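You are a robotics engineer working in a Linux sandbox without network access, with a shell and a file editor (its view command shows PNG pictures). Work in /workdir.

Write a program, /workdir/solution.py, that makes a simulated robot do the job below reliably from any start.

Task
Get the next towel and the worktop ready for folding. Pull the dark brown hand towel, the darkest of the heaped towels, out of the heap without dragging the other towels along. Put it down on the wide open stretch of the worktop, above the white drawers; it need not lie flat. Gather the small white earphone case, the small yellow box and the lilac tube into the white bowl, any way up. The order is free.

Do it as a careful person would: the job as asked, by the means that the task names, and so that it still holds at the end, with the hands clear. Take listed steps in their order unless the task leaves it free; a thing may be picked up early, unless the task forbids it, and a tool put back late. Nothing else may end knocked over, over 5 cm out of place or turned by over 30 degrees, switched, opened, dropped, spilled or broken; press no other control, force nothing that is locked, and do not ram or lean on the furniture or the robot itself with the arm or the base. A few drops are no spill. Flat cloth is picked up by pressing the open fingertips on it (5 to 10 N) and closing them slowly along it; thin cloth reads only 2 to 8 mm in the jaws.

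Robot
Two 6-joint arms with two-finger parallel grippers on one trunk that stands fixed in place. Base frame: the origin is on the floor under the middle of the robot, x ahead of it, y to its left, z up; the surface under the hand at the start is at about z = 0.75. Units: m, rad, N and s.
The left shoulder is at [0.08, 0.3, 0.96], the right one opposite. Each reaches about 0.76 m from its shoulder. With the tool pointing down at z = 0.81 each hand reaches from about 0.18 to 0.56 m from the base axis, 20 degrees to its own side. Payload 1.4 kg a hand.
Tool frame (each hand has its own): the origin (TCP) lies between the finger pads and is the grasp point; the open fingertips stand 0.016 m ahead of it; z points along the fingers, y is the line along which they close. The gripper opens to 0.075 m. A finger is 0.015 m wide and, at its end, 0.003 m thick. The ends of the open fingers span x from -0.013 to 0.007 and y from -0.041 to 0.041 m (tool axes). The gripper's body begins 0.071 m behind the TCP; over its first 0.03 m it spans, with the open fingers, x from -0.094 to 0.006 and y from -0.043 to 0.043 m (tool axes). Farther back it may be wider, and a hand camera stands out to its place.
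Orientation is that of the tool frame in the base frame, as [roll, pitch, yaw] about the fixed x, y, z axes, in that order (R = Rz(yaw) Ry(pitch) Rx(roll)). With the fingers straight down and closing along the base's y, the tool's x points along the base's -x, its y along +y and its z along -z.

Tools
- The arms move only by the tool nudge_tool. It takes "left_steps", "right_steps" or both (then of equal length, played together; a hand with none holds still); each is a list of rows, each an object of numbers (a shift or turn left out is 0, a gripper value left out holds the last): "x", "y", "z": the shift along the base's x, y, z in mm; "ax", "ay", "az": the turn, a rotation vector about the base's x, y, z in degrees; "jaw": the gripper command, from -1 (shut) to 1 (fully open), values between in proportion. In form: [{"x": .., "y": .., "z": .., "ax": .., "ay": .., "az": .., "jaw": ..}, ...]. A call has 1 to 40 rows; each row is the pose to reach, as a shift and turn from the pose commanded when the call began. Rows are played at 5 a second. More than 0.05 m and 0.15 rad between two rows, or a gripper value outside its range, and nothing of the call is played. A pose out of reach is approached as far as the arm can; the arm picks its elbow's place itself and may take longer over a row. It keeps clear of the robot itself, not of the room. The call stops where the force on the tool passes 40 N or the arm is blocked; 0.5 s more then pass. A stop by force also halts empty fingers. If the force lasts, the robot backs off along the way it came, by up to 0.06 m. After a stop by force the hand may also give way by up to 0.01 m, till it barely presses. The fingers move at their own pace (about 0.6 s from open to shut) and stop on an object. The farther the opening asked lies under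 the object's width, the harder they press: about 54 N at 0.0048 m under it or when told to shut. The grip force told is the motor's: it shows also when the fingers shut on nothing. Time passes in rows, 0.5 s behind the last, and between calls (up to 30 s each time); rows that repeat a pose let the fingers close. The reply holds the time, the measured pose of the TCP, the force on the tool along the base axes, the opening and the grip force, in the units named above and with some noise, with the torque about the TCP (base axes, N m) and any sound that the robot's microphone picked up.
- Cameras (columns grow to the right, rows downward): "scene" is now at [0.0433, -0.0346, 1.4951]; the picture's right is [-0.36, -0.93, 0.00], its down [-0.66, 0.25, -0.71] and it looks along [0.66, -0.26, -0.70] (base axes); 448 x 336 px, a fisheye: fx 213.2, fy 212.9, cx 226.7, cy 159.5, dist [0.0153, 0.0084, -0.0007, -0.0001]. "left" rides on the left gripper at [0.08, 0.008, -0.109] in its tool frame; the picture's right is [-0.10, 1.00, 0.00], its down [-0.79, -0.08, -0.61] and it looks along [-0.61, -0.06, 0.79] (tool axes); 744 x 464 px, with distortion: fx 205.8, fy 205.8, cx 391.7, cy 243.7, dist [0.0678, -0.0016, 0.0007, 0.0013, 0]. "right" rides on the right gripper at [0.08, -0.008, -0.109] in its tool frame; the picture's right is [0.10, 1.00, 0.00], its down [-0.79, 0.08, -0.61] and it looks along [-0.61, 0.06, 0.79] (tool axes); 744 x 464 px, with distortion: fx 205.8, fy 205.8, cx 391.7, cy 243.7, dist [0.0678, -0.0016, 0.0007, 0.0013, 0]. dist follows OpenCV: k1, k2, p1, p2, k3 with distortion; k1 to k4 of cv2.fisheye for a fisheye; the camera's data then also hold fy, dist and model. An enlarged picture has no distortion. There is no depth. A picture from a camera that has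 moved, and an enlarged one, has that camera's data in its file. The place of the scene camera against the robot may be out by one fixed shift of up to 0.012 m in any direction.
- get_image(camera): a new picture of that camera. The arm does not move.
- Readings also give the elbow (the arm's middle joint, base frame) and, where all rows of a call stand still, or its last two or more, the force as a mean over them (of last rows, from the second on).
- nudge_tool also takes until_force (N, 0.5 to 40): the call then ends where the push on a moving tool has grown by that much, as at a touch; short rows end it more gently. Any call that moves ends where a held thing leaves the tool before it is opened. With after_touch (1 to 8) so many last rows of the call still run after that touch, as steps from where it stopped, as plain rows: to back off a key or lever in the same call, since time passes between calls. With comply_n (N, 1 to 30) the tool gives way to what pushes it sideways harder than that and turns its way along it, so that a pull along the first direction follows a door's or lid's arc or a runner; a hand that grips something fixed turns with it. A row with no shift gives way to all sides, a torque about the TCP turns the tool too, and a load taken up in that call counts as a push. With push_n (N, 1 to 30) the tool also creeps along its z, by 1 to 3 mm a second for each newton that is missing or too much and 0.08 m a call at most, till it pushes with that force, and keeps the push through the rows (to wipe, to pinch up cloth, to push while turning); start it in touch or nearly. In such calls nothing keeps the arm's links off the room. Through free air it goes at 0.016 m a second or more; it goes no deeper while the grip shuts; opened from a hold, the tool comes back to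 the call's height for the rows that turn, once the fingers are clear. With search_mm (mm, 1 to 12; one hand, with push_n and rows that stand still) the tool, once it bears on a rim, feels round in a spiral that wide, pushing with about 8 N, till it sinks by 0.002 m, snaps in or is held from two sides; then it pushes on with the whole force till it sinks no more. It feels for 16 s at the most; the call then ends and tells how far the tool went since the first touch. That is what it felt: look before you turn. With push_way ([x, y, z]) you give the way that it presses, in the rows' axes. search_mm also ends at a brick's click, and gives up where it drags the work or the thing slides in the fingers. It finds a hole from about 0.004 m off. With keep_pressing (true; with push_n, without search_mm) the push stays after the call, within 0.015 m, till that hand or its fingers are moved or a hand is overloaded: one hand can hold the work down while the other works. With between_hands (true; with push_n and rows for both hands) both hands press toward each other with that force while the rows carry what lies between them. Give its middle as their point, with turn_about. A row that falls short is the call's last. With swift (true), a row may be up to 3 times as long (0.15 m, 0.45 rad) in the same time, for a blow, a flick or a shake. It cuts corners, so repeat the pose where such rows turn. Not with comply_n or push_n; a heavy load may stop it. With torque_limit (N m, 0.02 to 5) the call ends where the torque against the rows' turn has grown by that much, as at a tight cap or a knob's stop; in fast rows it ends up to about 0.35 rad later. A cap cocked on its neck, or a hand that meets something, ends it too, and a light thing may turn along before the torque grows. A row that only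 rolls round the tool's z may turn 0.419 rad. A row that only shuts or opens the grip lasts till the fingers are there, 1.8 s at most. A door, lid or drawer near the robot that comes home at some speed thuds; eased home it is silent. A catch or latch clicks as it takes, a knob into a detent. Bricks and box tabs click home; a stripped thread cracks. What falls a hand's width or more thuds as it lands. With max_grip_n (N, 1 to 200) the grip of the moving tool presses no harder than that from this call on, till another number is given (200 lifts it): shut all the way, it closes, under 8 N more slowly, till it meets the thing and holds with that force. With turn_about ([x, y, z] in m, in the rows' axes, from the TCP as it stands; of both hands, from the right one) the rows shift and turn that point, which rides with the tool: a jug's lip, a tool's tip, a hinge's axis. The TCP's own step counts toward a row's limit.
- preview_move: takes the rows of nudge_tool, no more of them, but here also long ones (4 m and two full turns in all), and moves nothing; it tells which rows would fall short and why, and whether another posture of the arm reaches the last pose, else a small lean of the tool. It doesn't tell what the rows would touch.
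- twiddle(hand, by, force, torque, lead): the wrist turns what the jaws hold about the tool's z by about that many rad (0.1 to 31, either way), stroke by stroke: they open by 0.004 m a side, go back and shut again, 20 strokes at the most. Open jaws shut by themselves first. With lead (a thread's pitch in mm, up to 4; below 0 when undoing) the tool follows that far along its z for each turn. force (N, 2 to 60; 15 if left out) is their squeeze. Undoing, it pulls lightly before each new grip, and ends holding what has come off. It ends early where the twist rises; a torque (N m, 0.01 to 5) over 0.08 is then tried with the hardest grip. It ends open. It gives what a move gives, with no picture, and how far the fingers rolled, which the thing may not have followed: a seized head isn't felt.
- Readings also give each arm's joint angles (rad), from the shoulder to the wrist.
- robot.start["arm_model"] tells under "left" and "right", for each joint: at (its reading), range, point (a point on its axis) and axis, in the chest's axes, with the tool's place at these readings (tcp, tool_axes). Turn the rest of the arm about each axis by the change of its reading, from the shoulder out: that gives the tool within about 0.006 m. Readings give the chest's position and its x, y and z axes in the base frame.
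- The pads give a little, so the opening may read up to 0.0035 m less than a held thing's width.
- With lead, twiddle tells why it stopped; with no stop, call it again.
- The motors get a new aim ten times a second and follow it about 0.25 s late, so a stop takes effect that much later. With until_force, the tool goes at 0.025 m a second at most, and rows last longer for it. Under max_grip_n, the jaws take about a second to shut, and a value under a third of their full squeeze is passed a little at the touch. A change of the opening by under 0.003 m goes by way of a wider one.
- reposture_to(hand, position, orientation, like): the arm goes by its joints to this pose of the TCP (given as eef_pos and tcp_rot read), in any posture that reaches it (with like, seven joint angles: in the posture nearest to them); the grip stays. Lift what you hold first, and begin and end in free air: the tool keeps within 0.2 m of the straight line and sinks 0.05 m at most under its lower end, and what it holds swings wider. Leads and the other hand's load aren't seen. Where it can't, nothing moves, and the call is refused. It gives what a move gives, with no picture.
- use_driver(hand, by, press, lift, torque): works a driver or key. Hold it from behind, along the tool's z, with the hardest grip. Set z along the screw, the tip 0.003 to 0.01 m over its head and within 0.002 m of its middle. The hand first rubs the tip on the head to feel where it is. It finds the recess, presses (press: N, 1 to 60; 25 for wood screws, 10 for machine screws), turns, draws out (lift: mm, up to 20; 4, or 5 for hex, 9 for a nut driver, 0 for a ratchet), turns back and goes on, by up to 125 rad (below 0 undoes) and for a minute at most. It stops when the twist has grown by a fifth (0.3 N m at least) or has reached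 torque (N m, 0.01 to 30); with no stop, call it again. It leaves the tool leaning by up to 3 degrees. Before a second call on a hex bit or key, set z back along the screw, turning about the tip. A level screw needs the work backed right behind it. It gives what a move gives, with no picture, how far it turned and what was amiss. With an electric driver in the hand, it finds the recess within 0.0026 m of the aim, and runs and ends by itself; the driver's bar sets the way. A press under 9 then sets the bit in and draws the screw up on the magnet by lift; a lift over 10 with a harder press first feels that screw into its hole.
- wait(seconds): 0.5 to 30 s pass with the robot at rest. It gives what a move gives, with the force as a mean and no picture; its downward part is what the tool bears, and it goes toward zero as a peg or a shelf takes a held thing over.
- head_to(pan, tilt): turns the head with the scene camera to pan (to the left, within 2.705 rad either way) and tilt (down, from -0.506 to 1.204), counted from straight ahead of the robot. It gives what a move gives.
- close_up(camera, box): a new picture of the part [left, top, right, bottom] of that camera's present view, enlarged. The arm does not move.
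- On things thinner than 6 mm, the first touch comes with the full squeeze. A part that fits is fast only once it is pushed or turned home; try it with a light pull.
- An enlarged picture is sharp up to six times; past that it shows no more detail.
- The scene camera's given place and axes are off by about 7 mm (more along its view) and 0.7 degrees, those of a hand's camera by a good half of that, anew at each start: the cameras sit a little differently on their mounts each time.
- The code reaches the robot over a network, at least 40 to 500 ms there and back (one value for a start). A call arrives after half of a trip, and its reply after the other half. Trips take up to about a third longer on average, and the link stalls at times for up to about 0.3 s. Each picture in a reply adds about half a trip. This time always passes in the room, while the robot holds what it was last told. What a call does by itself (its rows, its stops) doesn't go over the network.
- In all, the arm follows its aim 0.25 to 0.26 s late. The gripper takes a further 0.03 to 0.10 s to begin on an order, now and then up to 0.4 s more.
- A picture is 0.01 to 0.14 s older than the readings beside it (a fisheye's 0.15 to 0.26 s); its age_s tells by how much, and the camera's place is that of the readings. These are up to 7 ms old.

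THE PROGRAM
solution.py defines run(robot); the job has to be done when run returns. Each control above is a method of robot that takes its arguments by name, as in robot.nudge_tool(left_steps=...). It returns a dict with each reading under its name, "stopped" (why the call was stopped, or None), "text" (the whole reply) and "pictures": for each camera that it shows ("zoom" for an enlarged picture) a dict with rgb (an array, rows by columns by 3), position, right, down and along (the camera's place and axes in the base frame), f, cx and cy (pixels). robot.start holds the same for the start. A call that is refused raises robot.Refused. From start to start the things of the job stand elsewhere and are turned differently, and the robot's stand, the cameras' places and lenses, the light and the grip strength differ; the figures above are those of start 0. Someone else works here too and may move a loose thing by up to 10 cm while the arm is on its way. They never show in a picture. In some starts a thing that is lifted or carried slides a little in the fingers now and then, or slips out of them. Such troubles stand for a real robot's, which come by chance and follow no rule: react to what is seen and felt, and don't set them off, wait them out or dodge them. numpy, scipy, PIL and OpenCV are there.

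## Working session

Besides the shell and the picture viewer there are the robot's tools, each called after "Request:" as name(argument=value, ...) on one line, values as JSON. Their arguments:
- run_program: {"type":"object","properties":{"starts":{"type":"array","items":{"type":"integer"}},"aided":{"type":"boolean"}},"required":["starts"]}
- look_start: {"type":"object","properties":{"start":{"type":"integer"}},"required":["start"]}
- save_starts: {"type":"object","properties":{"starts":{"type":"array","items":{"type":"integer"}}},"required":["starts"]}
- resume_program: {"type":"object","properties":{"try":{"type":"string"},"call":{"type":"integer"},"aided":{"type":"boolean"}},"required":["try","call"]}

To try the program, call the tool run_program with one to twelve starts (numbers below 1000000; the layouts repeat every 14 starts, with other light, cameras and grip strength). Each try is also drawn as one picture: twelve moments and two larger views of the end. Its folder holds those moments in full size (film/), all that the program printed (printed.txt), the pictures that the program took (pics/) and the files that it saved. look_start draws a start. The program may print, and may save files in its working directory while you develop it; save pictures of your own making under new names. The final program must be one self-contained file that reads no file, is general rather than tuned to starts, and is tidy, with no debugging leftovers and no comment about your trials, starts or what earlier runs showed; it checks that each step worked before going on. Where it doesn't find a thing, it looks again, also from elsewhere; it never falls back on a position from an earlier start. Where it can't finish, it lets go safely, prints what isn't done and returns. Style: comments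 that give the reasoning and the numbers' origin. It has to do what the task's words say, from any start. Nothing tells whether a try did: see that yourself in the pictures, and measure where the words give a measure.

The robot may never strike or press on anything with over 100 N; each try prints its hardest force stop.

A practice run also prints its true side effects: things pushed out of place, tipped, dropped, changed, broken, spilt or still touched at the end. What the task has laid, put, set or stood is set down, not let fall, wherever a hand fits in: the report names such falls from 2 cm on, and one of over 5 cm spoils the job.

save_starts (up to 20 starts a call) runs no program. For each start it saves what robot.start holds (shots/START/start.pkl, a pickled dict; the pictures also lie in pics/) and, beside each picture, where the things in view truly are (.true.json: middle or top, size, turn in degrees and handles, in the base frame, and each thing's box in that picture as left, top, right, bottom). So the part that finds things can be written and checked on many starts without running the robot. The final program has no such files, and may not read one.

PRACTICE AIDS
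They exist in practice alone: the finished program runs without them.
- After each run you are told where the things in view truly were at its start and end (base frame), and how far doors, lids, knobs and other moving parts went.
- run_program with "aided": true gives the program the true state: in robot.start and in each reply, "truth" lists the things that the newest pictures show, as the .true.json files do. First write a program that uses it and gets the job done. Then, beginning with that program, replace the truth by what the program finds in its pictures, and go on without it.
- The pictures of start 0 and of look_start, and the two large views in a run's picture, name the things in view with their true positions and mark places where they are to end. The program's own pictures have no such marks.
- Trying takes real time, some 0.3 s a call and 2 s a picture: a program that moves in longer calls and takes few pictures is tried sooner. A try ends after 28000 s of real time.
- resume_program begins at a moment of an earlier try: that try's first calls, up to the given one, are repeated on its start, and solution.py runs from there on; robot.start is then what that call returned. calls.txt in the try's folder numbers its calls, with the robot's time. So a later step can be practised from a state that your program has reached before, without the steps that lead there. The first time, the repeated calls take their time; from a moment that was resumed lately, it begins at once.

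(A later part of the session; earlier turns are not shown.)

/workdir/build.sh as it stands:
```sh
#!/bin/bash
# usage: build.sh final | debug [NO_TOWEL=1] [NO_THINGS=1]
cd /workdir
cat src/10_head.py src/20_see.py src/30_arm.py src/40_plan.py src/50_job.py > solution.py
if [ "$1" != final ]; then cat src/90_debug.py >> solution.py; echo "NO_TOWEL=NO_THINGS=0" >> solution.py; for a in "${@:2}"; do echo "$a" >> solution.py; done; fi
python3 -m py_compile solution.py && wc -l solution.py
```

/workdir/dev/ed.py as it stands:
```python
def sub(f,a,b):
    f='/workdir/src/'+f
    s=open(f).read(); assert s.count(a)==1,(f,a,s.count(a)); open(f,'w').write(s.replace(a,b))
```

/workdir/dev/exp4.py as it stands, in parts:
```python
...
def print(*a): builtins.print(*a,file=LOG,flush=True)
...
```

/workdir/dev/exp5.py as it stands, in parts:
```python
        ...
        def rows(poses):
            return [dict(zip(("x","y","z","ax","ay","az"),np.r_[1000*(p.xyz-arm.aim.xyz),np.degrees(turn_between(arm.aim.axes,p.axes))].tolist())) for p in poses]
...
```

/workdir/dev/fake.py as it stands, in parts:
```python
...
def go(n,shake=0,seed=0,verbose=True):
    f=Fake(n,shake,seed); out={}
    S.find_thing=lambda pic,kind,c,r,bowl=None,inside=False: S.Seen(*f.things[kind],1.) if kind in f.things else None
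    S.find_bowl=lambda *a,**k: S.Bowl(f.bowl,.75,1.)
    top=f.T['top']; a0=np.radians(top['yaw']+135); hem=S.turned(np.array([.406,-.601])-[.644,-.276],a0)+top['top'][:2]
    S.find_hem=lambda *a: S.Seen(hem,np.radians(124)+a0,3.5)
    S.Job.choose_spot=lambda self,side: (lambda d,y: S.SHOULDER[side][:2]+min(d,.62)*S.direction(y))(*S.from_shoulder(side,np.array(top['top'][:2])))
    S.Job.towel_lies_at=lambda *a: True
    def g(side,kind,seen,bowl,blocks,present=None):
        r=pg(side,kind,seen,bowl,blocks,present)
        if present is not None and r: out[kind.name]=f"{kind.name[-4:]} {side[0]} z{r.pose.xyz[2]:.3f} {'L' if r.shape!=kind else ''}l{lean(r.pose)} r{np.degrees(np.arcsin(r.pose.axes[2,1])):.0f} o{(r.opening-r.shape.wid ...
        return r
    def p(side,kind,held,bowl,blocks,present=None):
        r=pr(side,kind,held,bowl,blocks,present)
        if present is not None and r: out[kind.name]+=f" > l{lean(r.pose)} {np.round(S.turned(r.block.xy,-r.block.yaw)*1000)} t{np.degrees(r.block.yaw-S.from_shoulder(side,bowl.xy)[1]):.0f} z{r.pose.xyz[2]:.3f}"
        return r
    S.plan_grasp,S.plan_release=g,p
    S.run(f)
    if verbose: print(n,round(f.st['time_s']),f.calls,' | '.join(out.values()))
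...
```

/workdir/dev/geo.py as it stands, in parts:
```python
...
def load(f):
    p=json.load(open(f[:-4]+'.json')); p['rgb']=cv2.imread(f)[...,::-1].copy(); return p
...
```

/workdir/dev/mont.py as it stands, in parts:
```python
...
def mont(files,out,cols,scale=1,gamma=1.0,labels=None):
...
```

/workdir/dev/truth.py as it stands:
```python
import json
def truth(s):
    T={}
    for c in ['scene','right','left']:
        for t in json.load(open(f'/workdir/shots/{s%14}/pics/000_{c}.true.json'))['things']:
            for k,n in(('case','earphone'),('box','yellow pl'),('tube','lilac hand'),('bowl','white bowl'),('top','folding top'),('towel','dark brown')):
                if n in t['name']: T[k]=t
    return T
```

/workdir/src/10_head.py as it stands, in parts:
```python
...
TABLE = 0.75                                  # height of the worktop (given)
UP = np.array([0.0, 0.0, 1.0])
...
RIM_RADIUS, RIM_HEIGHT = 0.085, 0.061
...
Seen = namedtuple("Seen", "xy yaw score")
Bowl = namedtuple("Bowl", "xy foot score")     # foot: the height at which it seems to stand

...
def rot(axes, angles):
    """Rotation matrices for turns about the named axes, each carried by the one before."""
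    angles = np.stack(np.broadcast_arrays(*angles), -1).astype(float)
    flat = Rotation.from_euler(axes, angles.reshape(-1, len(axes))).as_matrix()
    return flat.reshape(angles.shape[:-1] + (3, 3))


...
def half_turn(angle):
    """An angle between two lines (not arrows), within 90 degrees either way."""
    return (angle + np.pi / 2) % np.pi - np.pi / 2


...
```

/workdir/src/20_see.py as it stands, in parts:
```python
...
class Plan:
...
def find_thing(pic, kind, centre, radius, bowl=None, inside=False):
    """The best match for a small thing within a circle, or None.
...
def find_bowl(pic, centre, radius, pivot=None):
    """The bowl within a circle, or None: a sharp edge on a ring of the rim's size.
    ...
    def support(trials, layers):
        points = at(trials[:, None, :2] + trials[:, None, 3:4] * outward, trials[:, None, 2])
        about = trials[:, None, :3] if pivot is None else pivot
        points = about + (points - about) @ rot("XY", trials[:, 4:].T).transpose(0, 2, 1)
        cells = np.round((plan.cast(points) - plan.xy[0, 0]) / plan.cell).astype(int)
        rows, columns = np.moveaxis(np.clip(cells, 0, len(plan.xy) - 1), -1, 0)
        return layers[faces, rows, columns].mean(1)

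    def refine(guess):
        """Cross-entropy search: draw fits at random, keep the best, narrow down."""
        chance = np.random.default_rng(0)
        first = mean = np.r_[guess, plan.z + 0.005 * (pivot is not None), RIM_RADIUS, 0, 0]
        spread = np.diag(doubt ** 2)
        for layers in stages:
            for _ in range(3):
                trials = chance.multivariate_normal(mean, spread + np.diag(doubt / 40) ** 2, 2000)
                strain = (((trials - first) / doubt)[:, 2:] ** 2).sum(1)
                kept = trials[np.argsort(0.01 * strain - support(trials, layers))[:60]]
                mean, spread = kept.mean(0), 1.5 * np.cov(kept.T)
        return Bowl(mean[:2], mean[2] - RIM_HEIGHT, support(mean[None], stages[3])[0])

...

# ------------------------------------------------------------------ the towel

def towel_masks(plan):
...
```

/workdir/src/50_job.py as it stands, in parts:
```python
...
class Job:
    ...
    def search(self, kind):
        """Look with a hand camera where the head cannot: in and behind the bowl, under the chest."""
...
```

```bash
cd /workdir && ls runs | tail -30 && ls runs/012_start45 runs/012_start45/pics && grep -v "find_thing\|plan_grasp" runs/012_start45/log.txt | head -90
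```

```text
010_start0
010_start10
010_start11
010_start3
010_start4
010_start6
011_start29
011_start30
011_start33
011_start35
011_start36
011_start37
011_start4
011_start40
011_start41
011_start46
011_start60
011_start74
012_start33
012_start42
012_start43
012_start44
012_start45
012_start48
012_start49
012_start50
012_start51
012_start52
012_start53
012_start54
runs/012_start45:
calls.txt
film
film.png
log.txt
pics
printed.txt
solution.py

runs/012_start45/pics:
000_left.json
000_left.png
000_right.json
000_right.png
000_scene.json
000_scene.png
007_zoom.json
007_zoom.png
012_left.json
012_left.png
016_left.json
016_left.png
019_left.json
019_left.png
027_left.json
027_left.png
043_right.json
043_right.png
046_right.json
046_right.png
050_right.json
050_right.png
057_right.json
057_right.png
071_right.json
071_right.png
074_right.json
074_right.png
078_right.json
078_right.png
086_right.json
086_right.png
101_zoom.json
101_zoom.png
104_zoom.json
104_zoom.png
106_scene.json
106_scene.png
110_right.json
110_right.png
114_right.json
114_right.png
147_zoom.json
147_zoom.png
[   0.0 r    1]       TRUTH dark brown hand towel [0.309, -0.735, 0.763] yaw None tilt None
[   0.0 r    1]       TRUTH white earphone case [0.366, -0.054, 0.763] yaw 166.0 tilt 0
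[   0.0 r    1]       TRUTH white bowl [0.508, 0.107, 0.781] yaw 44.0 tilt 0
[   0.0 r    1]       TRUTH yellow plaster box [0.327, -0.172, 0.763] yaw 78.0 tilt 0
[   0.0 r    1]       TRUTH lilac hand cream tube [0.487, -0.203, 0.758] yaw 178.0 tilt 0
[   0.0 r    1]       TRUTH slate grey hand towel [0.172, -0.699, 0.816] yaw None tilt None
[   3.9 r    4] #2 right 14 rows at [ 0.037 -0.599  1.021] w 0.0751 g 0.1 F [0.9, 4.9, -3.3]  
[   3.9 r    4]       TRUTH dark mauve bath towel [0.141, -0.769, 0.792] yaw None tilt None
[   3.9 r    4]       TRUTH mauve grey bath towel [0.117, -0.852, 0.827] yaw None tilt None
[   3.9 r    4]       TRUTH face towel carton [-0.276, -0.716, 0.789] yaw -135.0 tilt 0
[   7.4 r    7] #4 left 12 rows at [0.236 0.449 1.019] w 0.0751 g 0.0 F [4.7, 3.2, 3.8]  
[   9.1 r   10] #5 head_to {'pan': -0.1, 'tilt': 0.95}
[   9.1 r   11] #6 close_up {'camera': 'scene', 'box': [117, 50, 337, 270]}
[   9.1 r   14] find_bowl pic [0.35 0.  ] 0.500 -> ([0.52 0.11], 0.751, 0.907)
[  14.6 r   23] #7 left 1 rows at [0.235 0.45  1.019] w 0.065 g 0.1 F [1.6, 0.7, 0.7]  
[  18.9 r   28] #9 left 16 rows at [ 0.373 -0.053  0.889] w 0.065 g 0.1 F [-9.1, 10.2, -2.2]  
[  18.9 r   29] #10 get_image {'camera': 'left'}
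[  21.8 r   34] #12 left 5 rows at [ 0.368 -0.057  0.829] w 0.065 g 0.1 F [0.7, -0.7, 2.8]  
[  21.8 r   36] #13 get_image {'camera': 'left'}
[  24.6 r   38] #15 left 5 rows at [ 0.365 -0.055  0.77 ] w 0.065 g 0.1 F [0.4, -0.1, 4.2]  
[  24.6 r   40] #16 get_image {'camera': 'left'}
[  24.6 r   40] straddle  left case -> ((P([ 0.364 -0.055  0.767] lean 10 hd -12), 6.074, case, 0.065, 0.184), -0.001)
[  29.2 r   45] #17 left 3 rows at [ 0.366 -0.057  0.769] w 0.0306 g 16.1 F [-5.3, 5.5, 1.7]  
[  31.5 r   50] #19 left 6 rows at [ 0.36  -0.052  0.858] w 0.0306 g 16.3 F [-2.0, 2.0, -3.0]  
[  31.5 r   50]       TRUTH white earphone case [0.36, -0.05, 0.851] yaw 166.0 tilt 3
[  31.5 r   50] plan_release left case arr ([0.52 0.11], 0.750, 0.907) [] None -> (P([0.506 0.137 0.89 ] lean 8 hd -22), P([0.529 0.127 0.776] lean 8 hd -22), (case, [0.008 0.018], -0.392, 0.035))
[  34.5 r   55] #21 left 9 rows at [0.502 0.139 0.884] w 0.0306 g 16.2 F [-2.7, 0.5, -0.8]  
[  34.5 r   55]       TRUTH white earphone case [0.501, 0.14, 0.881] yaw 156.0 tilt 4
[  34.5 r   58] #22 get_image {'camera': 'left'}
[  34.5 r   59] find_bowl pic [0.52 0.11] 0.120 -> ([0.511 0.109], 0.750, 0.799)
[  34.5 r   59] plan_release left case arr ([0.511 0.109], 0.750, 0.799) [] arr -> (P([0.497 0.136 0.89 ] lean 8 hd -23), P([0.52  0.127 0.776] lean 8 hd -23), (case, [0.008 0.018], -0.400, 0.035))
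[  38.2 r   64] #24 left 6 rows at [0.519 0.13  0.796] w 0.0306 g 16.7 F [-9.6, 3.2, 0.5]  
[  38.2 r   64]       TRUTH white earphone case [0.517, 0.131, 0.793] yaw 156.0 tilt 5
[  40.0 r   67] #26 left 3 rows at [0.524 0.127 0.783] w 0.0306 g 16.1 F [1.3, -0.3, 3.5]  
[  40.0 r   67]       TRUTH white earphone case [0.523, 0.129, 0.78] yaw 156.0 tilt 3
[  41.2 r   69] #27 left 1 rows at [0.524 0.127 0.782] w 0.0407 g 0.0 F [-0.6, 0.7, 1.3]  
[  41.2 r   69]       TRUTH white earphone case [0.521, 0.128, 0.774] yaw 155.0 tilt 16
[  43.5 r   72] #29 left 6 rows at [0.496 0.138 0.879] w 0.0407 g 0.1 F [6.1, -2.6, -2.0]  
[  47.1 r   75] #31 left 12 rows at [0.238 0.452 1.019] w 0.0407 g 0.1 F [3.7, 2.9, 2.6]  
[  48.3 r   77] #32 right 1 rows at [ 0.037 -0.6    1.021] w 0.0619 g 0.1 F [0.1, 0.6, 0.3]  
[  52.9 r   82] #34 right 17 rows at [ 0.33  -0.177  0.886] w 0.0619 g 0.0 F [2.3, 0.1, 0.8]  
[  52.9 r   84] #35 get_image {'camera': 'right'}
[  55.7 r   87] #37 right 5 rows at [ 0.329 -0.162  0.826] w 0.0619 g 0.1 F [-0.6, -1.7, 2.0]  
[  55.7 r   88] #38 get_image {'camera': 'right'}
[  58.5 r   90] #40 right 5 rows at [ 0.324 -0.164  0.77 ] w 0.0619 g 0.1 F [-0.5, -0.1, 2.8]  
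[  58.5 r   93] #41 get_image {'camera': 'right'}
[  58.5 r   93] straddle  right box -> ((P([ 0.323 -0.165  0.767] lean 20 hd -18), 5.969, box, 0.062, 0.476), -0.009)
[  62.9 r   96] #42 right 3 rows at [ 0.323 -0.166  0.768] w 0.0274 g 16.4 F [-1.1, -0.2, 1.0]  
[  65.2 r  100] #44 right 6 rows at [ 0.32  -0.165  0.87 ] w 0.0272 g 15.9 F [-1.9, -2.6, -2.9]  
[  65.2 r  100]       TRUTH yellow plaster box [0.323, -0.17, 0.864] yaw 76.0 tilt 4
[  65.2 r  100] plan_release right box arr ([0.52 0.11], 0.750, 0.907) [(case, [0.528 0.128], -0.400, 0.035)] None -> (P([0.5   0.079 0.89 ] lean 52 hd 57), P([0.514 0.1   0.789] lean 52 hd 57), (box, [-0.005 -0.008], 0.990, 0.043))
[  69.3 r  107] #46 right 12 rows at [0.5   0.075 0.892] w 0.0272 g 16.1 F [-4.6, -3.2, -0.6]  
[  69.3 r  107]       TRUTH yellow plaster box [0.507, 0.078, 0.883] yaw 147.0 tilt 28
[  69.3 r  109] #47 get_image {'camera': 'right'}
[  69.3 r  110] find_bowl pic [0.52 0.11] 0.120 -> ([0.509 0.119], 0.749, 0.814)
[  69.3 r  110] plan_release right box arr ([0.509 0.119], 0.749, 0.814) [(case, [0.517 0.138], -0.400, 0.035)] arr -> (P([0.49  0.088 0.889] lean 52 hd 58), P([0.503 0.109 0.788] lean 52 hd 58), (box, [-0.005 -0.008], 1.013, 0.043))
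[  72.9 r  117] #49 right 6 rows at [0.502 0.108 0.811] w 0.0272 g 16.0 F [-7.1, -5.3, 1.8]  
[  72.9 r  117]       TRUTH yellow plaster box [0.509, 0.11, 0.803] yaw 149.0 tilt 29
[  74.7 r  120] #51 right 3 rows at [0.508 0.113 0.804] w 0.0272 g 16.1 F [-4.1, -4.7, 4.2]  
[  74.7 r  120]       TRUTH white earphone case [0.528, 0.133, 0.776] yaw 149.0 tilt 26
[  74.7 r  120]       TRUTH yellow plaster box [0.515, 0.116, 0.796] yaw 149.0 tilt 31
[  76.2 r  122] #52 right 1 rows at [0.507 0.113 0.804] w 0.0373 g 0.0 F [-1.9, -1.6, 3.7]  
[  76.2 r  122]       TRUTH yellow plaster box [0.501, 0.091, 0.787] yaw 149.0 tilt 90
[  78.5 r  125] #54 right 6 rows at [0.49  0.089 0.883] w 0.0373 g 0.0 F [4.0, 3.5, -0.9]  
[  79.8 r  126] #55 right 1 rows at [0.489 0.088 0.882] w 0.0553 g 0.1 F [4.9, 4.0, -1.1]  
[  82.6 r  129] #57 right 8 rows at [ 0.491 -0.214  0.881] w 0.0553 g 0.0 F [4.3, 1.3, -1.2]  
[  82.6 r  132] #58 get_image {'camera': 'right'}
[  85.3 r  135] #60 right 5 rows at [ 0.491 -0.2    0.835] w 0.0553 g 0.0 F [-3.6, -1.4, 1.7]  
[  85.3 r  137] #61 get_image {'camera': 'right'}
[  88.2 r  140] #63 right 6 rows at [ 0.484 -0.2    0.768] w 0.0553 g 0.1 F [-0.7, -0.9, 2.7]  
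[  88.2 r  143] #64 get_image {'camera': 'right'}
[  88.2 r  143] straddle  right tube -> ((P([ 0.483 -0.201  0.767] lean 20 hd 84), 1.466, tube, 0.055, 0.522), -0.011)
[  93.3 r  147] #65 right 3 rows at [ 0.482 -0.2    0.767] w 0.0205 g 15.6 F [-5.2, -0.8, 4.0]  
[  95.6 r  151] #67 right 6 rows at [ 0.478 -0.201  0.859] w 0.0205 g 17.0 F [-0.3, -0.5, -3.4]  
[  95.6 r  151]       TRUTH lilac hand cream tube [0.481, -0.204, 0.849] yaw 177.0 tilt 1
[  95.6 r  151] plan_release right tube arr ([0.52 0.11], 0.750, 0.907) [(case, [0.528 0.128], -0.400, 0.035), (box, [0.515 0.101], 1.013, 0.043)] None -> (P([0.499 0.078 0.89 ] lean 32 hd 57), P([0.513 0.099 0.813] lean 32 hd 57), (tube, [-0.011 -0.017], 0.990, 0.058))
[  98.8 r  156] #69 right 10 rows at [0.496 0.077 0.887] w 0.0205 g 15.8 F [4.7, 3.4, 1.7]  
[  98.8 r  156]       TRUTH lilac hand cream tube [0.499, 0.077, 0.872] yaw 150.0 tilt 15
[  98.8 r  160] #70 get_image {'camera': 'right'}
[  98.8 r  161] find_bowl pic [0.52 0.11] 0.120 -> ([0.511 0.118], 0.748, 0.795)
[  98.8 r  161] plan_release right tube arr ([0.511 0.118], 0.749, 0.795) [(case, [0.519 0.136], -0.400, 0.035), (box, [0.506 0.109], 1.013, 0.043)] arr -> (P([0.491 0.086 0.889] lean 32 hd 58), P([0.504 0.107 0.812] lean 32 hd 58), (tube, [-0.011 -0.017], 1.009, 0.058))
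[ 102.2 r  166] #72 right 5 rows at [0.506 0.109 0.845] w 0.0205 g 16.2 F [3.6, 2.0, 2.9]  
[ 102.2 r  166]       TRUTH yellow plaster box [0.512, 0.102, 0.787] yaw 152.0 tilt 90
[ 102.2 r  166]       TRUTH lilac hand cream tube [0.511, 0.106, 0.83] yaw 150.0 tilt 16
[ 103.9 r  169] #74 right 3 rows at [0.51  0.113 0.837] w 0.0205 g 17.3 F [2.7, 1.4, 7.9]  
[ 103.9 r  169]       TRUTH lilac hand cream tube [0.514, 0.11, 0.826] yaw 150.0 tilt 5
[ 105.2 r  171] #75 right 1 rows at [0.513 0.117 0.838] w 0.0304 g 0.1 F [0.6, -0.2, 5.1]  
[ 105.2 r  171]       TRUTH yellow plaster box [0.512, 0.106, 0.789] yaw 150.0 tilt 85
[ 105.2 r  171]       TRUTH lilac hand cream tube [0.514, 0.116, 0.826] yaw 149.0 tilt 6
[ 107.3 r  177] #77 right 5 rows at [0.489 0.09  0.878] w 0.0304 g 0.1 F [6.8, 6.5, 0.0]  
```

```bash
cd /workdir && ./build.sh final && python3 dev/fake.py 0 1 2 3 4 5 6 7 8 9 10 11 12 13 2>&1 | grep -v Done
```

```text
1146 solution.py
0 103 56 case r z0.767 l20 r0 o17 > l44 [ 10. -20.] t0 z0.779 |  box r z0.767 l20 r0 o17 > l44 [10. 25.] t0 z0.782 | tube r z0.767 l20 r0 o17 > l36 [-20. -15.] t0 z0.798
1 97 55 case r z0.767 l10 r0 o17 > l24 [ 0. 20.] t0 z0.778 |  box r z0.767 l10 r0 o17 > l28 [ 10. -25.] t0 z0.780 | tube r z0.767 l10 r0 o17 > l20 [-20.  15.] t0 z0.802
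2 116 59 case r z0.767 l10 r0 o17 > l20 [-0. 20.] t0 z0.777 |  box l z0.766 l0 r0 o17 > l8 [ 10. -25.] t30 z0.778 | tube r z0.767 l10 r0 o17 > l16 [-20.  15.] t0 z0.802
3 104 56 case l z0.767 l10 r0 o17 > l8 [ -0. -20.] t0 z0.774 |  box r z0.767 l20 r0 o17 > l36 [10. 25.] t-15 z0.780 | tube r z0.767 l20 r0 o17 > l28 [-10.  20.] t0 z0.803
4 100 55 case l z0.766 l0 r0 o17 > l0 [ -0. -15.] t0 z0.771 |  box l z0.766 l0 r0 o17 > l0 [ 0. 25.] t0 z0.777 | tube l z0.767 l10 r0 o17 > l8 [10. 25.] t0 z0.801
5 107 57 case l z0.767 l30 r0 o17 > l20 [-10. -20.] t0 z0.775 |  box l z0.767 l10 r0 o17 > l8 [-0. 25.] t0 z0.777 | tube r z0.767 l10 r-0 o17 > l20 [-20.  10.] t0 z0.803
6 98 55 case r z0.767 l10 r0 o17 > l24 [10. 20.] t0 z0.776 |  box r z0.767 l10 r0 o17 > l24 [ 10. -25.] t0 z0.779 | tube r z0.767 l10 r0 o17 > l20 [-10.  20.] t0 z0.801
7 112 58 case r z0.767 l20 r0 o17 > l28 [ 0. 20.] t0 z0.776 |  box l z0.767 l10 r0 o17 > l20 [ 10. -25.] t30 z0.777 | tube r z0.767 l20 r0 o17 > l24 [-20.  15.] t0 z0.801
8 112 59 case r z0.767 l10 r-0 o17 > l16 [ 10. -20.] t0 z0.775 |  box l z0.767 l10 r0 o17 > l4 [-20.  15.] t15 z0.780 | tube r z0.767 l10 r-0 o17 > l12 [-10. -20.] t0 z0.800
9 105 56 case r z0.768 l10 r0 o17 > l20 [ 10. -20.] t-15 z0.781 |  box l z0.767 l10 r-0 o17 > l12 [-0. 25.] t30 z0.778 | tube l z0.767 l20 r0 o17 > l20 [10. 25.] t30 z0.801
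10 101 55 case r z0.768 l10 r0 o17 > l16 [  0. -20.] t0 z0.782 |  box r z0.767 l10 r0 o17 > l20 [10. 25.] t0 z0.777 | tube r z0.767 l10 r0 o17 > l20 [ 0. 25.] t0 z0.804
11 99 55 case r z0.766 l0 r0 o17 > l12 [10. 20.] t0 z0.775 |  box r z0.766 l0 r0 o17 > l12 [ 10. -25.] t0 z0.777 | tube r z0.766 l0 r0 o17 > l8 [-10.  20.] t0 z0.800
12 113 57 case l z0.770 l6 r-6 o17 > l4 [-0. 20.] t0 z0.777 |  box l z0.766 l0 r0 o17 > l4 [ -0. -25.] t0 z0.777 | tube r z0.767 l20 r-0 o17 > l44 [-10.  15.] t-30 z0.799
13 107 57 case l z0.766 l0 r0 o17 > l8 [ -0. -20.] t0 z0.775 |  box r z0.767 l10 r0 o17 > l32 [10. 25.] t-15 z0.783 | tube r z0.767 l10 r0 o17 > l20 [-10.  20.] t30 z0.803
```

```bash
cd /workdir && cat > dev/rel.py <<'EOF'
"""per release: planned z, reached z, true z and tilt before and after the opening"""
import re,sys,glob
for d in sys.argv[1:]:
    L=open(d+'/log.txt').read().split('\n'); out=[]; final={}
    for i,l in enumerate(L):
        m=re.search(r'TRUTH (?:white earphone|yellow plaster|lilac hand cream) (\w+) \[.*, ([\d.]+)\] yaw \S+ tilt (\S+)',l)
        if m: final[m[1]]=f"{float(m[2])*1000-750:.0f}/{m[3]}"
        m=re.search(r'plan_release (\w+) (\w+) .* arr -> .*P\(\[(.*?)\] lean (\d+) hd \S+\), \(\w+, \[(.*?)\]',l)
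        if m and not any('plan_release' in x or 'find_bowl' in x for x in L[i+1:i+4]):
            z=float(m[3].split()[2]); rows=[(j,x) for j,x in enumerate(L[i+1:i+25],i+1) if 'rows at' in x]
            if len(rows)<3: continue
            zz=float(re.search(r'at \[(.*?)\]',rows[1][1])[1].split()[2])
            t=[x for x in L[:rows[2][0]] if 'TRUTH' in x and m[2]+' [' in x]
            tt=re.search(r', ([\d.]+)\] yaw \S+ tilt (\S+)',t[-1]) if t else None
            out.append((m[2],f"{m[2]} {m[1][0]} l{m[4]} z{z*1000-750:.0f} +{(zz-z)*1000:.0f}"+(f" held {float(tt[1])*1000-750:.0f}/{tt[2]}" if tt else '')))
    print(d.split('/')[-1],' | '.join(f"{s} end {final.get(k)}" for k,s in out))
EOF
python3 dev/rel.py runs/011_* runs/012_*
```

```text
011_start29 case r l24 z30 +6 held 26/13 end 20/0 | box r l24 z34 +19 held 47/2 end 25/63 | tube r l20 z54 +2 held 43/8 end 43/8
011_start30 case r l20 z29 +10 held 26/1 end 23/10 | box r l24 z35 +11 held 33/16 end 24/14 | tube r l24 z57 +9 held 44/14 end 44/14
011_start33 case r l32 z40 +35 held 53/21 end 20/0 | case r l32 z39 +13 held 29/20 end 20/0 | box r l32 z39 +38 held 54/20 end 25/8 | box r l32 z42 +30 held 51/14 end 25/8 | tube r l24 z60 +10 held 47/8 end 42/16
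011_start35 case r l32 z34 +12 held 29/20 end 27/15 | box l l16 z27 +7 held 26/8 end 25/10 | tube r l28 z52 +18 held 38/22 end 38/22
011_start36 case r l16 z30 +22 held 23/5 end 20/0 | box l l12 z31 +19 held 46/1 end 37/37 | tube r l12 z57 +8 held 49/6 end 41/12
011_start37 case r l20 z34 +7 held 36/31 end 25/18 | box l l20 z30 +4 held 28/10 end 24/8 | tube l l24 z64 +17 held 65/6 end 43/8
011_start4 case l l0 z27 +7 held 23/5 end 24/7 | box l l0 z26 +4 held 27/2 end 23/13 | tube l l8 z61 +6 held 47/2 end 45/11
011_start40 case r l44 z38 +22 held 41/22 end 20/0 | case r l44 z39 +10 held 30/23 end 20/0 | box l l4 z35 +15 held 46/6 end 23/16 | tube r l44 z62 +35 held 66/21 end 36/40 | tube r l44 z61 +22 held 52/22 end 36/40
011_start41 case l l12 z29 +22 held 25/11 end 20/0 | box r l24 z50 +12 held 55/30 end 47/0 | tube r l24 z40 +5 held 37/15 end 23/19
011_start46 case l l0 z21 +6 held 23/3 end 20/0 | box l l0 z29 +12 held 29/5 end 23/12 | tube l l0 z56 +7 held 49/179 end 44/168
011_start60 case l l4 z19 +6 held 24/7 end 25/10 | box l l0 z26 +5 held 27/2 end 23/13 | tube l l20 z47 +8 held 46/1 end 45/13
011_start74 case r l36 z38 +9 held 32/16 end 24/17 | box r l32 z40 +5 held 33/28 end 20/0 | tube r l36 z75 +15 held 61/3 end 41/0
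012_start33 case r l32 z39 +33 held 37/63 end 33/90 | case r l32 z40 +31 held 36/66 end 33/90 | box l l4 z31 +44 held 72/2 end 42/70 | tube r l28 z54 +30 held 58/21 end 41/53
012_start42 case r l44 z31 +7 held 31/25 end 20/0 | box r l44 z33 +11 held 37/25 end 26/13 | tube r l40 z57 +6 held 46/21 end 42/0
012_start43 case r l28 z32 +9 held 29/21 end 20/0 | box r l28 z35 +10 held 32/17 end 24/19 | tube r l28 z52 +8 held 43/17 end 43/17
012_start44 case r l20 z31 +9 held 28/6 end 22/90 | box l l8 z30 +1 held 24/8 end 24/8 | tube r l20 z57 +5 held 46/8 end 45/28
012_start45 case l l8 z26 +7 held 30/3 end 26/26 | box r l52 z38 +16 held 46/31 end 37/90 | tube r l32 z62 +25 held 76/5 end 75/0
012_start48 case r l24 z30 +9 held 32/19 end 26/12 | box r l20 z33 +4 held 30/10 end 23/16 | tube r l20 z56 +10 held 50/7 end 45/13
012_start49 case r l28 z31 +6 held 24/3 end 20/0 | box l l8 z31 +5 held 32/2 end 26/12 | tube r l28 z57 +4 held 42/8 end 42/8
012_start50 case r l20 z26 +9 held 26/10 end 26/10 | box r l20 z28 +12 held 29/10 end 26/13 | tube r l20 z55 +6 held 46/10 end 41/25
012_start51 case r l20 z34 +8 held 33/34 end 20/0 | box l l8 z36 +16 held 48/0 end 21/90 | tube l l12 z61 +18 held 66/4 end 26/70
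012_start52 case r l16 z33 +8 held 37/25 end 22/4 | box r l20 z28 +8 held 32/10 end 26/17 | tube r l20 z54 +7 held 52/10 end 48/17
012_start53 case r l12 z28 +5 held 28/12 end 20/0 | box r l12 z29 +7 held 31/11 end 26/14 | tube r l12 z54 +10 held 52/13 end 43/17
012_start54 case l l0 z34 +6 held 36/7 end 20/0 | box l l8 z29 +20 held 45/7 end 23/5 | tube r l40 z55 +24 held 52/21 end 42/2
```

```bash
cd /workdir && cat dev/geo.py | head -30; cat runs/012_start45/pics/057_right.json; sed -n 1,40p dev/mont.py
```

```text
import numpy as np, cv2, json, pickle
def project(pic,P):
    P=np.asarray(P,float); d=P-np.asarray(pic['position'])
    x,y,z=d@np.asarray(pic['right']),d@np.asarray(pic['down']),d@np.asarray(pic['along'])
    m=pic.get('model'); fy=pic.get('fy',pic['f'])
    if m=='fisheye':
        r=np.hypot(x,y)+1e-12; t=np.arctan2(r,z); k=pic['dist']
        s=t*(1+k[0]*t**2+k[1]*t**4+k[2]*t**6+k[3]*t**8)/r; u,v=x*s,y*s
    else:
        z=np.where(z>1e-3,z,np.nan); u,v=x/z,y/z
        if m=='radial':
            k1,k2,p1,p2,k3=pic['dist']; r2=u*u+v*v; r2=np.where(r2<6,r2,np.nan); g=1+k1*r2+k2*r2**2+k3*r2**3
            u,v=u*g+2*p1*u*v+p2*(r2+2*u*u),v*g+p1*(r2+2*v*v)+2*p2*u*v
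    return np.stack([pic['cx']+pic['f']*u,pic['cy']+fy*v],-1)
def ortho(pic,x0,x1,y0,y1,z=0.75,res=0.001):
    X,Y=np.meshgrid(np.arange(x1,x0,-res),np.arange(y1,y0,-res),indexing='ij')
    uv=np.nan_to_num(project(pic,np.stack([X,Y,X*0+z],-1)),nan=-99).astype(np.float32)
    return cv2.remap(pic['rgb'],uv[...,0],uv[...,1],cv2.INTER_LINEAR)
def load(f):
    p=json.load(open(f[:-4]+'.json')); p['rgb']=cv2.imread(f)[...,::-1].copy(); return p
def grid(im,x0,x1,y0,y1,res,step=0.1):
    im=im.copy()
    for x in np.arange(np.ceil(x0/step)*step,x1,step):
        r=int((x1-x)/res); cv2.line(im,(0,r),(im.shape[1],r),(0,120,120),1); cv2.putText(im,'%.2f'%x,(2,r-2),0,.4,(255,255,0))
    for y in np.arange(np.ceil(y0/step)*step,y1,step):
        c=int((y1-y)/res); cv2.line(im,(c,0),(c,im.shape[0]),(0,120,120),1); cv2.putText(im,'%.2f'%y,(c+2,12),0,.4,(255,255,0))
    return im
{"position": [0.4315, -0.0406, 0.8964], "right": [-0.8602, 0.5043, -0.076], "down": [-0.0602, 0.0474, 0.9971], "along": [0.5063, 0.8622, -0.0104], "f": 205.8, "cx": 391.7, "cy": 243.7, "fy": 205.8, "dist": [0.0678, -0.0016, 0.0007, 0.0013, 0], "model": "radial", "age_s": 0.034}import cv2,sys,numpy as np
def mont(files,out,cols,scale=1,gamma=1.0,labels=None):
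    ims=[]
    for i,f in enumerate(files):
        im=cv2.imread(f) if isinstance(f,str) else f
        im=(255*(im/255.)**gamma).astype(np.uint8)
        im=cv2.resize(im,None,fx=scale,fy=scale,interpolation=cv2.INTER_CUBIC if scale>1 else cv2.INTER_AREA)
        cv2.putText(im,str(labels[i] if labels else i),(4,16),0,0.55,(0,255,255),1)
        ims.append(im)
    H=max(i.shape[0] for i in ims);W=max(i.shape[1] for i in ims)
    ims=[np.pad(i,((0,H-i.shape[0]),(0,W-i.shape[1]),(0,0))) for i in ims]
    while len(ims)%cols: ims.append(np.zeros_like(ims[0]))
    cv2.imwrite(out,np.vstack([np.hstack(ims[i:i+cols]) for i in range(0,len(ims),cols)]))
```

```bash
cd /workdir && cp -r src src_012 && python3 - <<'EOF'
import sys; sys.path.insert(0,'dev')
from ed import sub
sub('10_head.py','''Bowl = namedtuple("Bowl", "xy foot score")     # foot: the height at which it seems to stand''',
'''# The bowl also has the height at which it seems to stand and the tilt that it seems to have.
Bowl = namedtuple("Bowl", "xy foot tilt score")''')
sub('20_see.py','''return Bowl(mean[:2], mean[2] - RIM_HEIGHT, support(mean[None], stages[3])[0])''','''return Bowl(mean[:2], mean[2] - RIM_HEIGHT, mean[4:], support(mean[None], stages[3])[0])''')
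sub('20_see.py','''# ------------------------------------------------------------------ the towel
''','''def levelled(pic, bowl, pivot):
    """A hand camera's picture with its place and axes put right by the fit of the bowl."""
    tilt = rot("XY", bowl.tilt)
    axes = {axis: pic[axis] @ tilt for axis in ("right", "down", "along")}
    return dict(pic, position=pivot + (pic["position"] - pivot) @ tilt + (TABLE - bowl.foot) * UP, **axes)


# ------------------------------------------------------------------ the towel
''')
EOF
sed -i 's/S.Bowl(f.bowl,.75,1.)/S.Bowl(f.bowl,.75,np.zeros(2),1.)/' dev/fake.py
./build.sh final
cat > dev/t_in.py <<'EOF'
"""things in the bowl, as seen from the hover pictures"""
import re,sys,glob,numpy as np,pickle
sys.path[:0]=['/workdir','/workdir/dev']
import solution as S
from geo import load
np.set_printoptions(precision=3,suppress=True)
def cases(d):
    files=[f for f in sorted(glob.glob(d+'/pics/*.png')) if re.search(r'_(left|right)\.png',f) and '000_' not in f]
    T={}; n=-1; L=open(d+'/log.txt').read().split('\n'); tcp=None
    for i,l in enumerate(L):
        m=re.search(r'TRUTH (?:white earphone|yellow plaster|lilac hand cream|white) (\w+) \[(.*)\] yaw (\S+) tilt (\S+)',l)
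        if m: T[m[1]]=(np.array(eval(m[2])),float(m[3]),float(m[4]))
        m=re.search(r'rows at \[(.*?)\]',l)
        if m: tcp=np.array(m[1].split(),float)
        if re.search(r"get_image \{'camera': '(left|right)",l): n+=1
        m=re.search(r'find_bowl pic \[(.*?)\] 0.120 -> \(',l)
        if m:
            ins={k:v for k,v in T.items() if k!='bowl' and np.linalg.norm(v[0][:2]-T['bowl'][0][:2])<.07 and v[0][2]<.81}
            if ins: yield files[n],tcp,np.array(m[1].split(),float),T['bowl'][0][:2],ins
if __name__=='__main__':
    out=[]
    for d in sys.argv[1:]:
        for f,tcp,c,tb,ins in cases(d):
            pic=load(f); b=S.find_bowl(pic,c,.12,pivot=tcp)
            if not b: continue
            out.append((f,tcp,b,tb,ins))
    pickle.dump([(f,tcp,tuple(b),tb,ins) for f,tcp,b,tb,ins in out],open('dev/inside.pkl','wb')); print(len(out))
EOF
time python3 dev/t_in.py runs/011_* runs/012_*
cat > dev/t_in2.py <<'EOF'
import sys,pickle,numpy as np,cv2
sys.path[:0]=['/workdir','/workdir/dev']
import solution as S
from geo import load
from mont import mont
K=dict(case=S.CASE,box=S.BOX,tube=S.TUBE); ims=[];lab=[]
for f,tcp,b,tb,ins in pickle.load(open('dev/inside.pkl','rb')):
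    b=S.Bowl(*b); pic=S.levelled(load(f),b,tcp); s=f[5:]+' '
    for k,(c,yaw,tilt) in ins.items():
        r=S.find_thing(pic,K[k],b.xy,.05,b,inside=True)
        s+=f"| {k} {np.round((c[:2]-tb)*1000)} z{c[2]*1000-750:.0f}/{tilt:.0f} "
        s+= f"err {np.round((r.xy-b.xy-c[:2]+tb)*1000)} {np.degrees(S.half_turn(r.yaw-np.radians(yaw+(k!='case')*90))):.0f} s{r.score:.2f} " if r else "NONE "
    print(s.replace('/pics/',' ').replace('.png',''))
EOF
time python3 dev/t_in2.py
```

```text
1154 solution.py
50
011_start29 053_right | case [-13.  11.] z22/4 err [1. 3.] 1 s1.07 
011_start29 080_right | case [-14.  13.] z20/0 NONE | box [ -3. -35.] z27/68 NONE 
011_start30 059_right | case [-8. 15.] z23/10 err [5. 3.] 0 s1.10 
011_start30 087_right | case [-8. 15.] z23/10 NONE | box [ 20. -13.] z24/14 err [2. 3.] -2 s0.84 
011_start33 125_right | case [11.  0.] z20/0 NONE 
011_start33 129_right | case [11.  0.] z20/0 err [ 3. -0.] -1 s0.85 
011_start33 155_right | case [10. -3.] z20/0 NONE | box [-20.  13.] z25/7 NONE 
011_start35 070_left | case [ 0. 29.] z26/12 err [ 9. -2.] -8 s1.10 
011_start35 099_right | case [-3. 27.] z26/12 err [-45. -40.] 83 s0.65 | box [ 11. -24.] z25/10 NONE 
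011_start36 064_left | case [-10.  15.] z23/5 err [1. 0.] 5 s1.09 
011_start36 095_right | case [-11.  13.] z20/0 err [ 67. -13.] 38 s0.63 | box [ -6. -24.] z41/54 NONE 
011_start37 070_left | case [-10.  17.] z23/10 err [4. 0.] 3 s1.04 
011_start37 097_left | case [-14.  21.] z25/18 err [ 3. -5.] -8 s1.06 | box [  9. -21.] z24/8 NONE 
011_start4 055_left | case [  1. -19.] z23/5 err [2. 0.] 2 s0.81 
011_start4 083_left | case [ -1. -23.] z24/7 err [ 2. -2.] 2 s1.25 | box [ 8. 17.] z23/13 NONE 
011_start40 075_left | case [ 9. -8.] z20/0 NONE 
011_start40 107_right | case [ 14. -13.] z20/0 err [ 0. -0.] 4 s0.86 | box [-7. 22.] z23/16 NONE 
011_start40 110_right | case [ 14. -13.] z20/0 err [-4. -4.] 7 s0.79 | box [-7. 22.] z23/16 NONE 
011_start41 058_right | case [-12. -10.] z20/0 err [-1.  3.] -4 s0.85 
011_start41 089_right | case [-12. -10.] z20/0 NONE | box [-13. -15.] z47/0 err [23. 15.] 2 s0.92 
011_start46 064_left | case [ 5. 16.] z20/0 err [1. 0.] 4 s0.99 
011_start46 116_left | case [ 5. 16.] z20/0 err [0. 3.] 1 s1.14 | box [ -2. -20.] z23/12 NONE 
011_start60 056_left | case [  8. -17.] z24/7 err [ 2. -2.] -1 s0.75 
011_start60 105_left | case [  3. -26.] z25/10 err [ 4. -2.] -3 s1.17 | box [10. 18.] z23/15 err [ 3. -3.] -1 s0.91 
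011_start74 057_right | case [-18.  10.] z24/7 err [0. 2.] 19 s0.95 
011_start74 084_right | case [-22.  18.] z24/17 err [1. 2.] 8 s0.94 | box [13. -8.] z20/0 NONE 
012_start33 079_left | case [16.  3.] z33/90 NONE 
012_start33 109_right | case [16.  3.] z33/90 NONE | box [-18.  25.] z41/70 NONE 
012_start42 055_right | case [  7. -11.] z20/0 err [-1. -1.] 2 s0.76 
012_start42 082_right | case [  7. -11.] z20/0 err [ 0. -0.] 2 s1.00 | box [-2. 28.] z26/13 err [15. 10.] -5 s0.71 
012_start43 055_right | case [ 12. -14.] z23/8 NONE 
012_start43 082_right | case [ 12. -14.] z23/8 NONE | box [-20.  18.] z24/19 err [12.  8.] -1 s0.68 
012_start44 064_left | case [-13.  16.] z23/12 err [5. 2.] 8 s1.05 
012_start44 095_right | case [-8. 20.] z22/90 NONE | box [ 12. -17.] z24/8 NONE 
012_start45 057_right | case [13. 21.] z24/16 err [ 3. 10.] -2 s0.68 
012_start45 086_right | case [20. 26.] z26/26 NONE | box [ -7. -16.] z37/90 NONE 
012_start48 054_right | case [23. -1.] z25/10 err [3. 4.] 8 s1.14 
012_start48 082_right | case [26. -3.] z26/12 err [6. 5.] 7 s1.11 | box [-18.  11.] z23/16 NONE 
012_start49 058_left | case [  9. -13.] z20/0 NONE 
012_start49 090_right | case [ 12. -17.] z20/0 NONE | box [-17.  19.] z26/12 err [1. 9.] -10 s0.81 
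012_start50 058_right | case [-2. 27.] z26/10 err [3. 5.] 3 s1.17 
012_start50 086_right | case [-2. 27.] z26/10 NONE | box [ 28. -11.] z26/13 err [11.  5.] -2 s0.94 
012_start51 060_left | case [ 7. -9.] z20/0 NONE 
012_start51 101_left | case [ 4. -9.] z20/0 NONE | box [-13.  26.] z38/21 NONE 
012_start52 055_right | case [  7. -17.] z22/4 err [2. 2.] 11 s0.96 
012_start52 083_right | case [  7. -17.] z22/4 err [2. 3.] 11 s0.96 | box [-3. 33.] z26/17 NONE 
012_start53 053_right | case [9. 0.] z20/0 err [-2. -4.] 8 s0.73 
012_start53 081_right | case [11. -6.] z20/0 err [ 3. -3.] 1 s0.75 | box [-9. 29.] z26/14 NONE 
012_start54 066_left | case [-2. 13.] z20/0 NONE 
012_start54 098_right | case [ 2. 16.] z20/0 NONE | box [ -3. -18.] z23/5 NONE 
real	0m34.156s
user	0m33.628s
sys	0m0.459s

real	0m14.300s
user	0m14.030s
sys	0m0.472s
```

```bash
cd /workdir && python3 - <<'EOF'
import sys,cv2
sys.path.insert(0,'dev')
from mont import mont
fs=['011_start40/pics/075_left','012_start43/pics/055_right','012_start49/pics/058_left','012_start51/pics/060_left','012_start54/pics/066_left','012_start45/pics/086_right','011_start29/pics/080_right','012_start48/pics/082_right','011_start4/pics/083_left']
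mont([cv2.imread('runs/'+f+'.png')[150:464,210:570] for f in fs],'view/in.png',3,1.2,labels=[f[9:11]+f[-9:] for f in fs])
EOF
```

```text
(no output)
```

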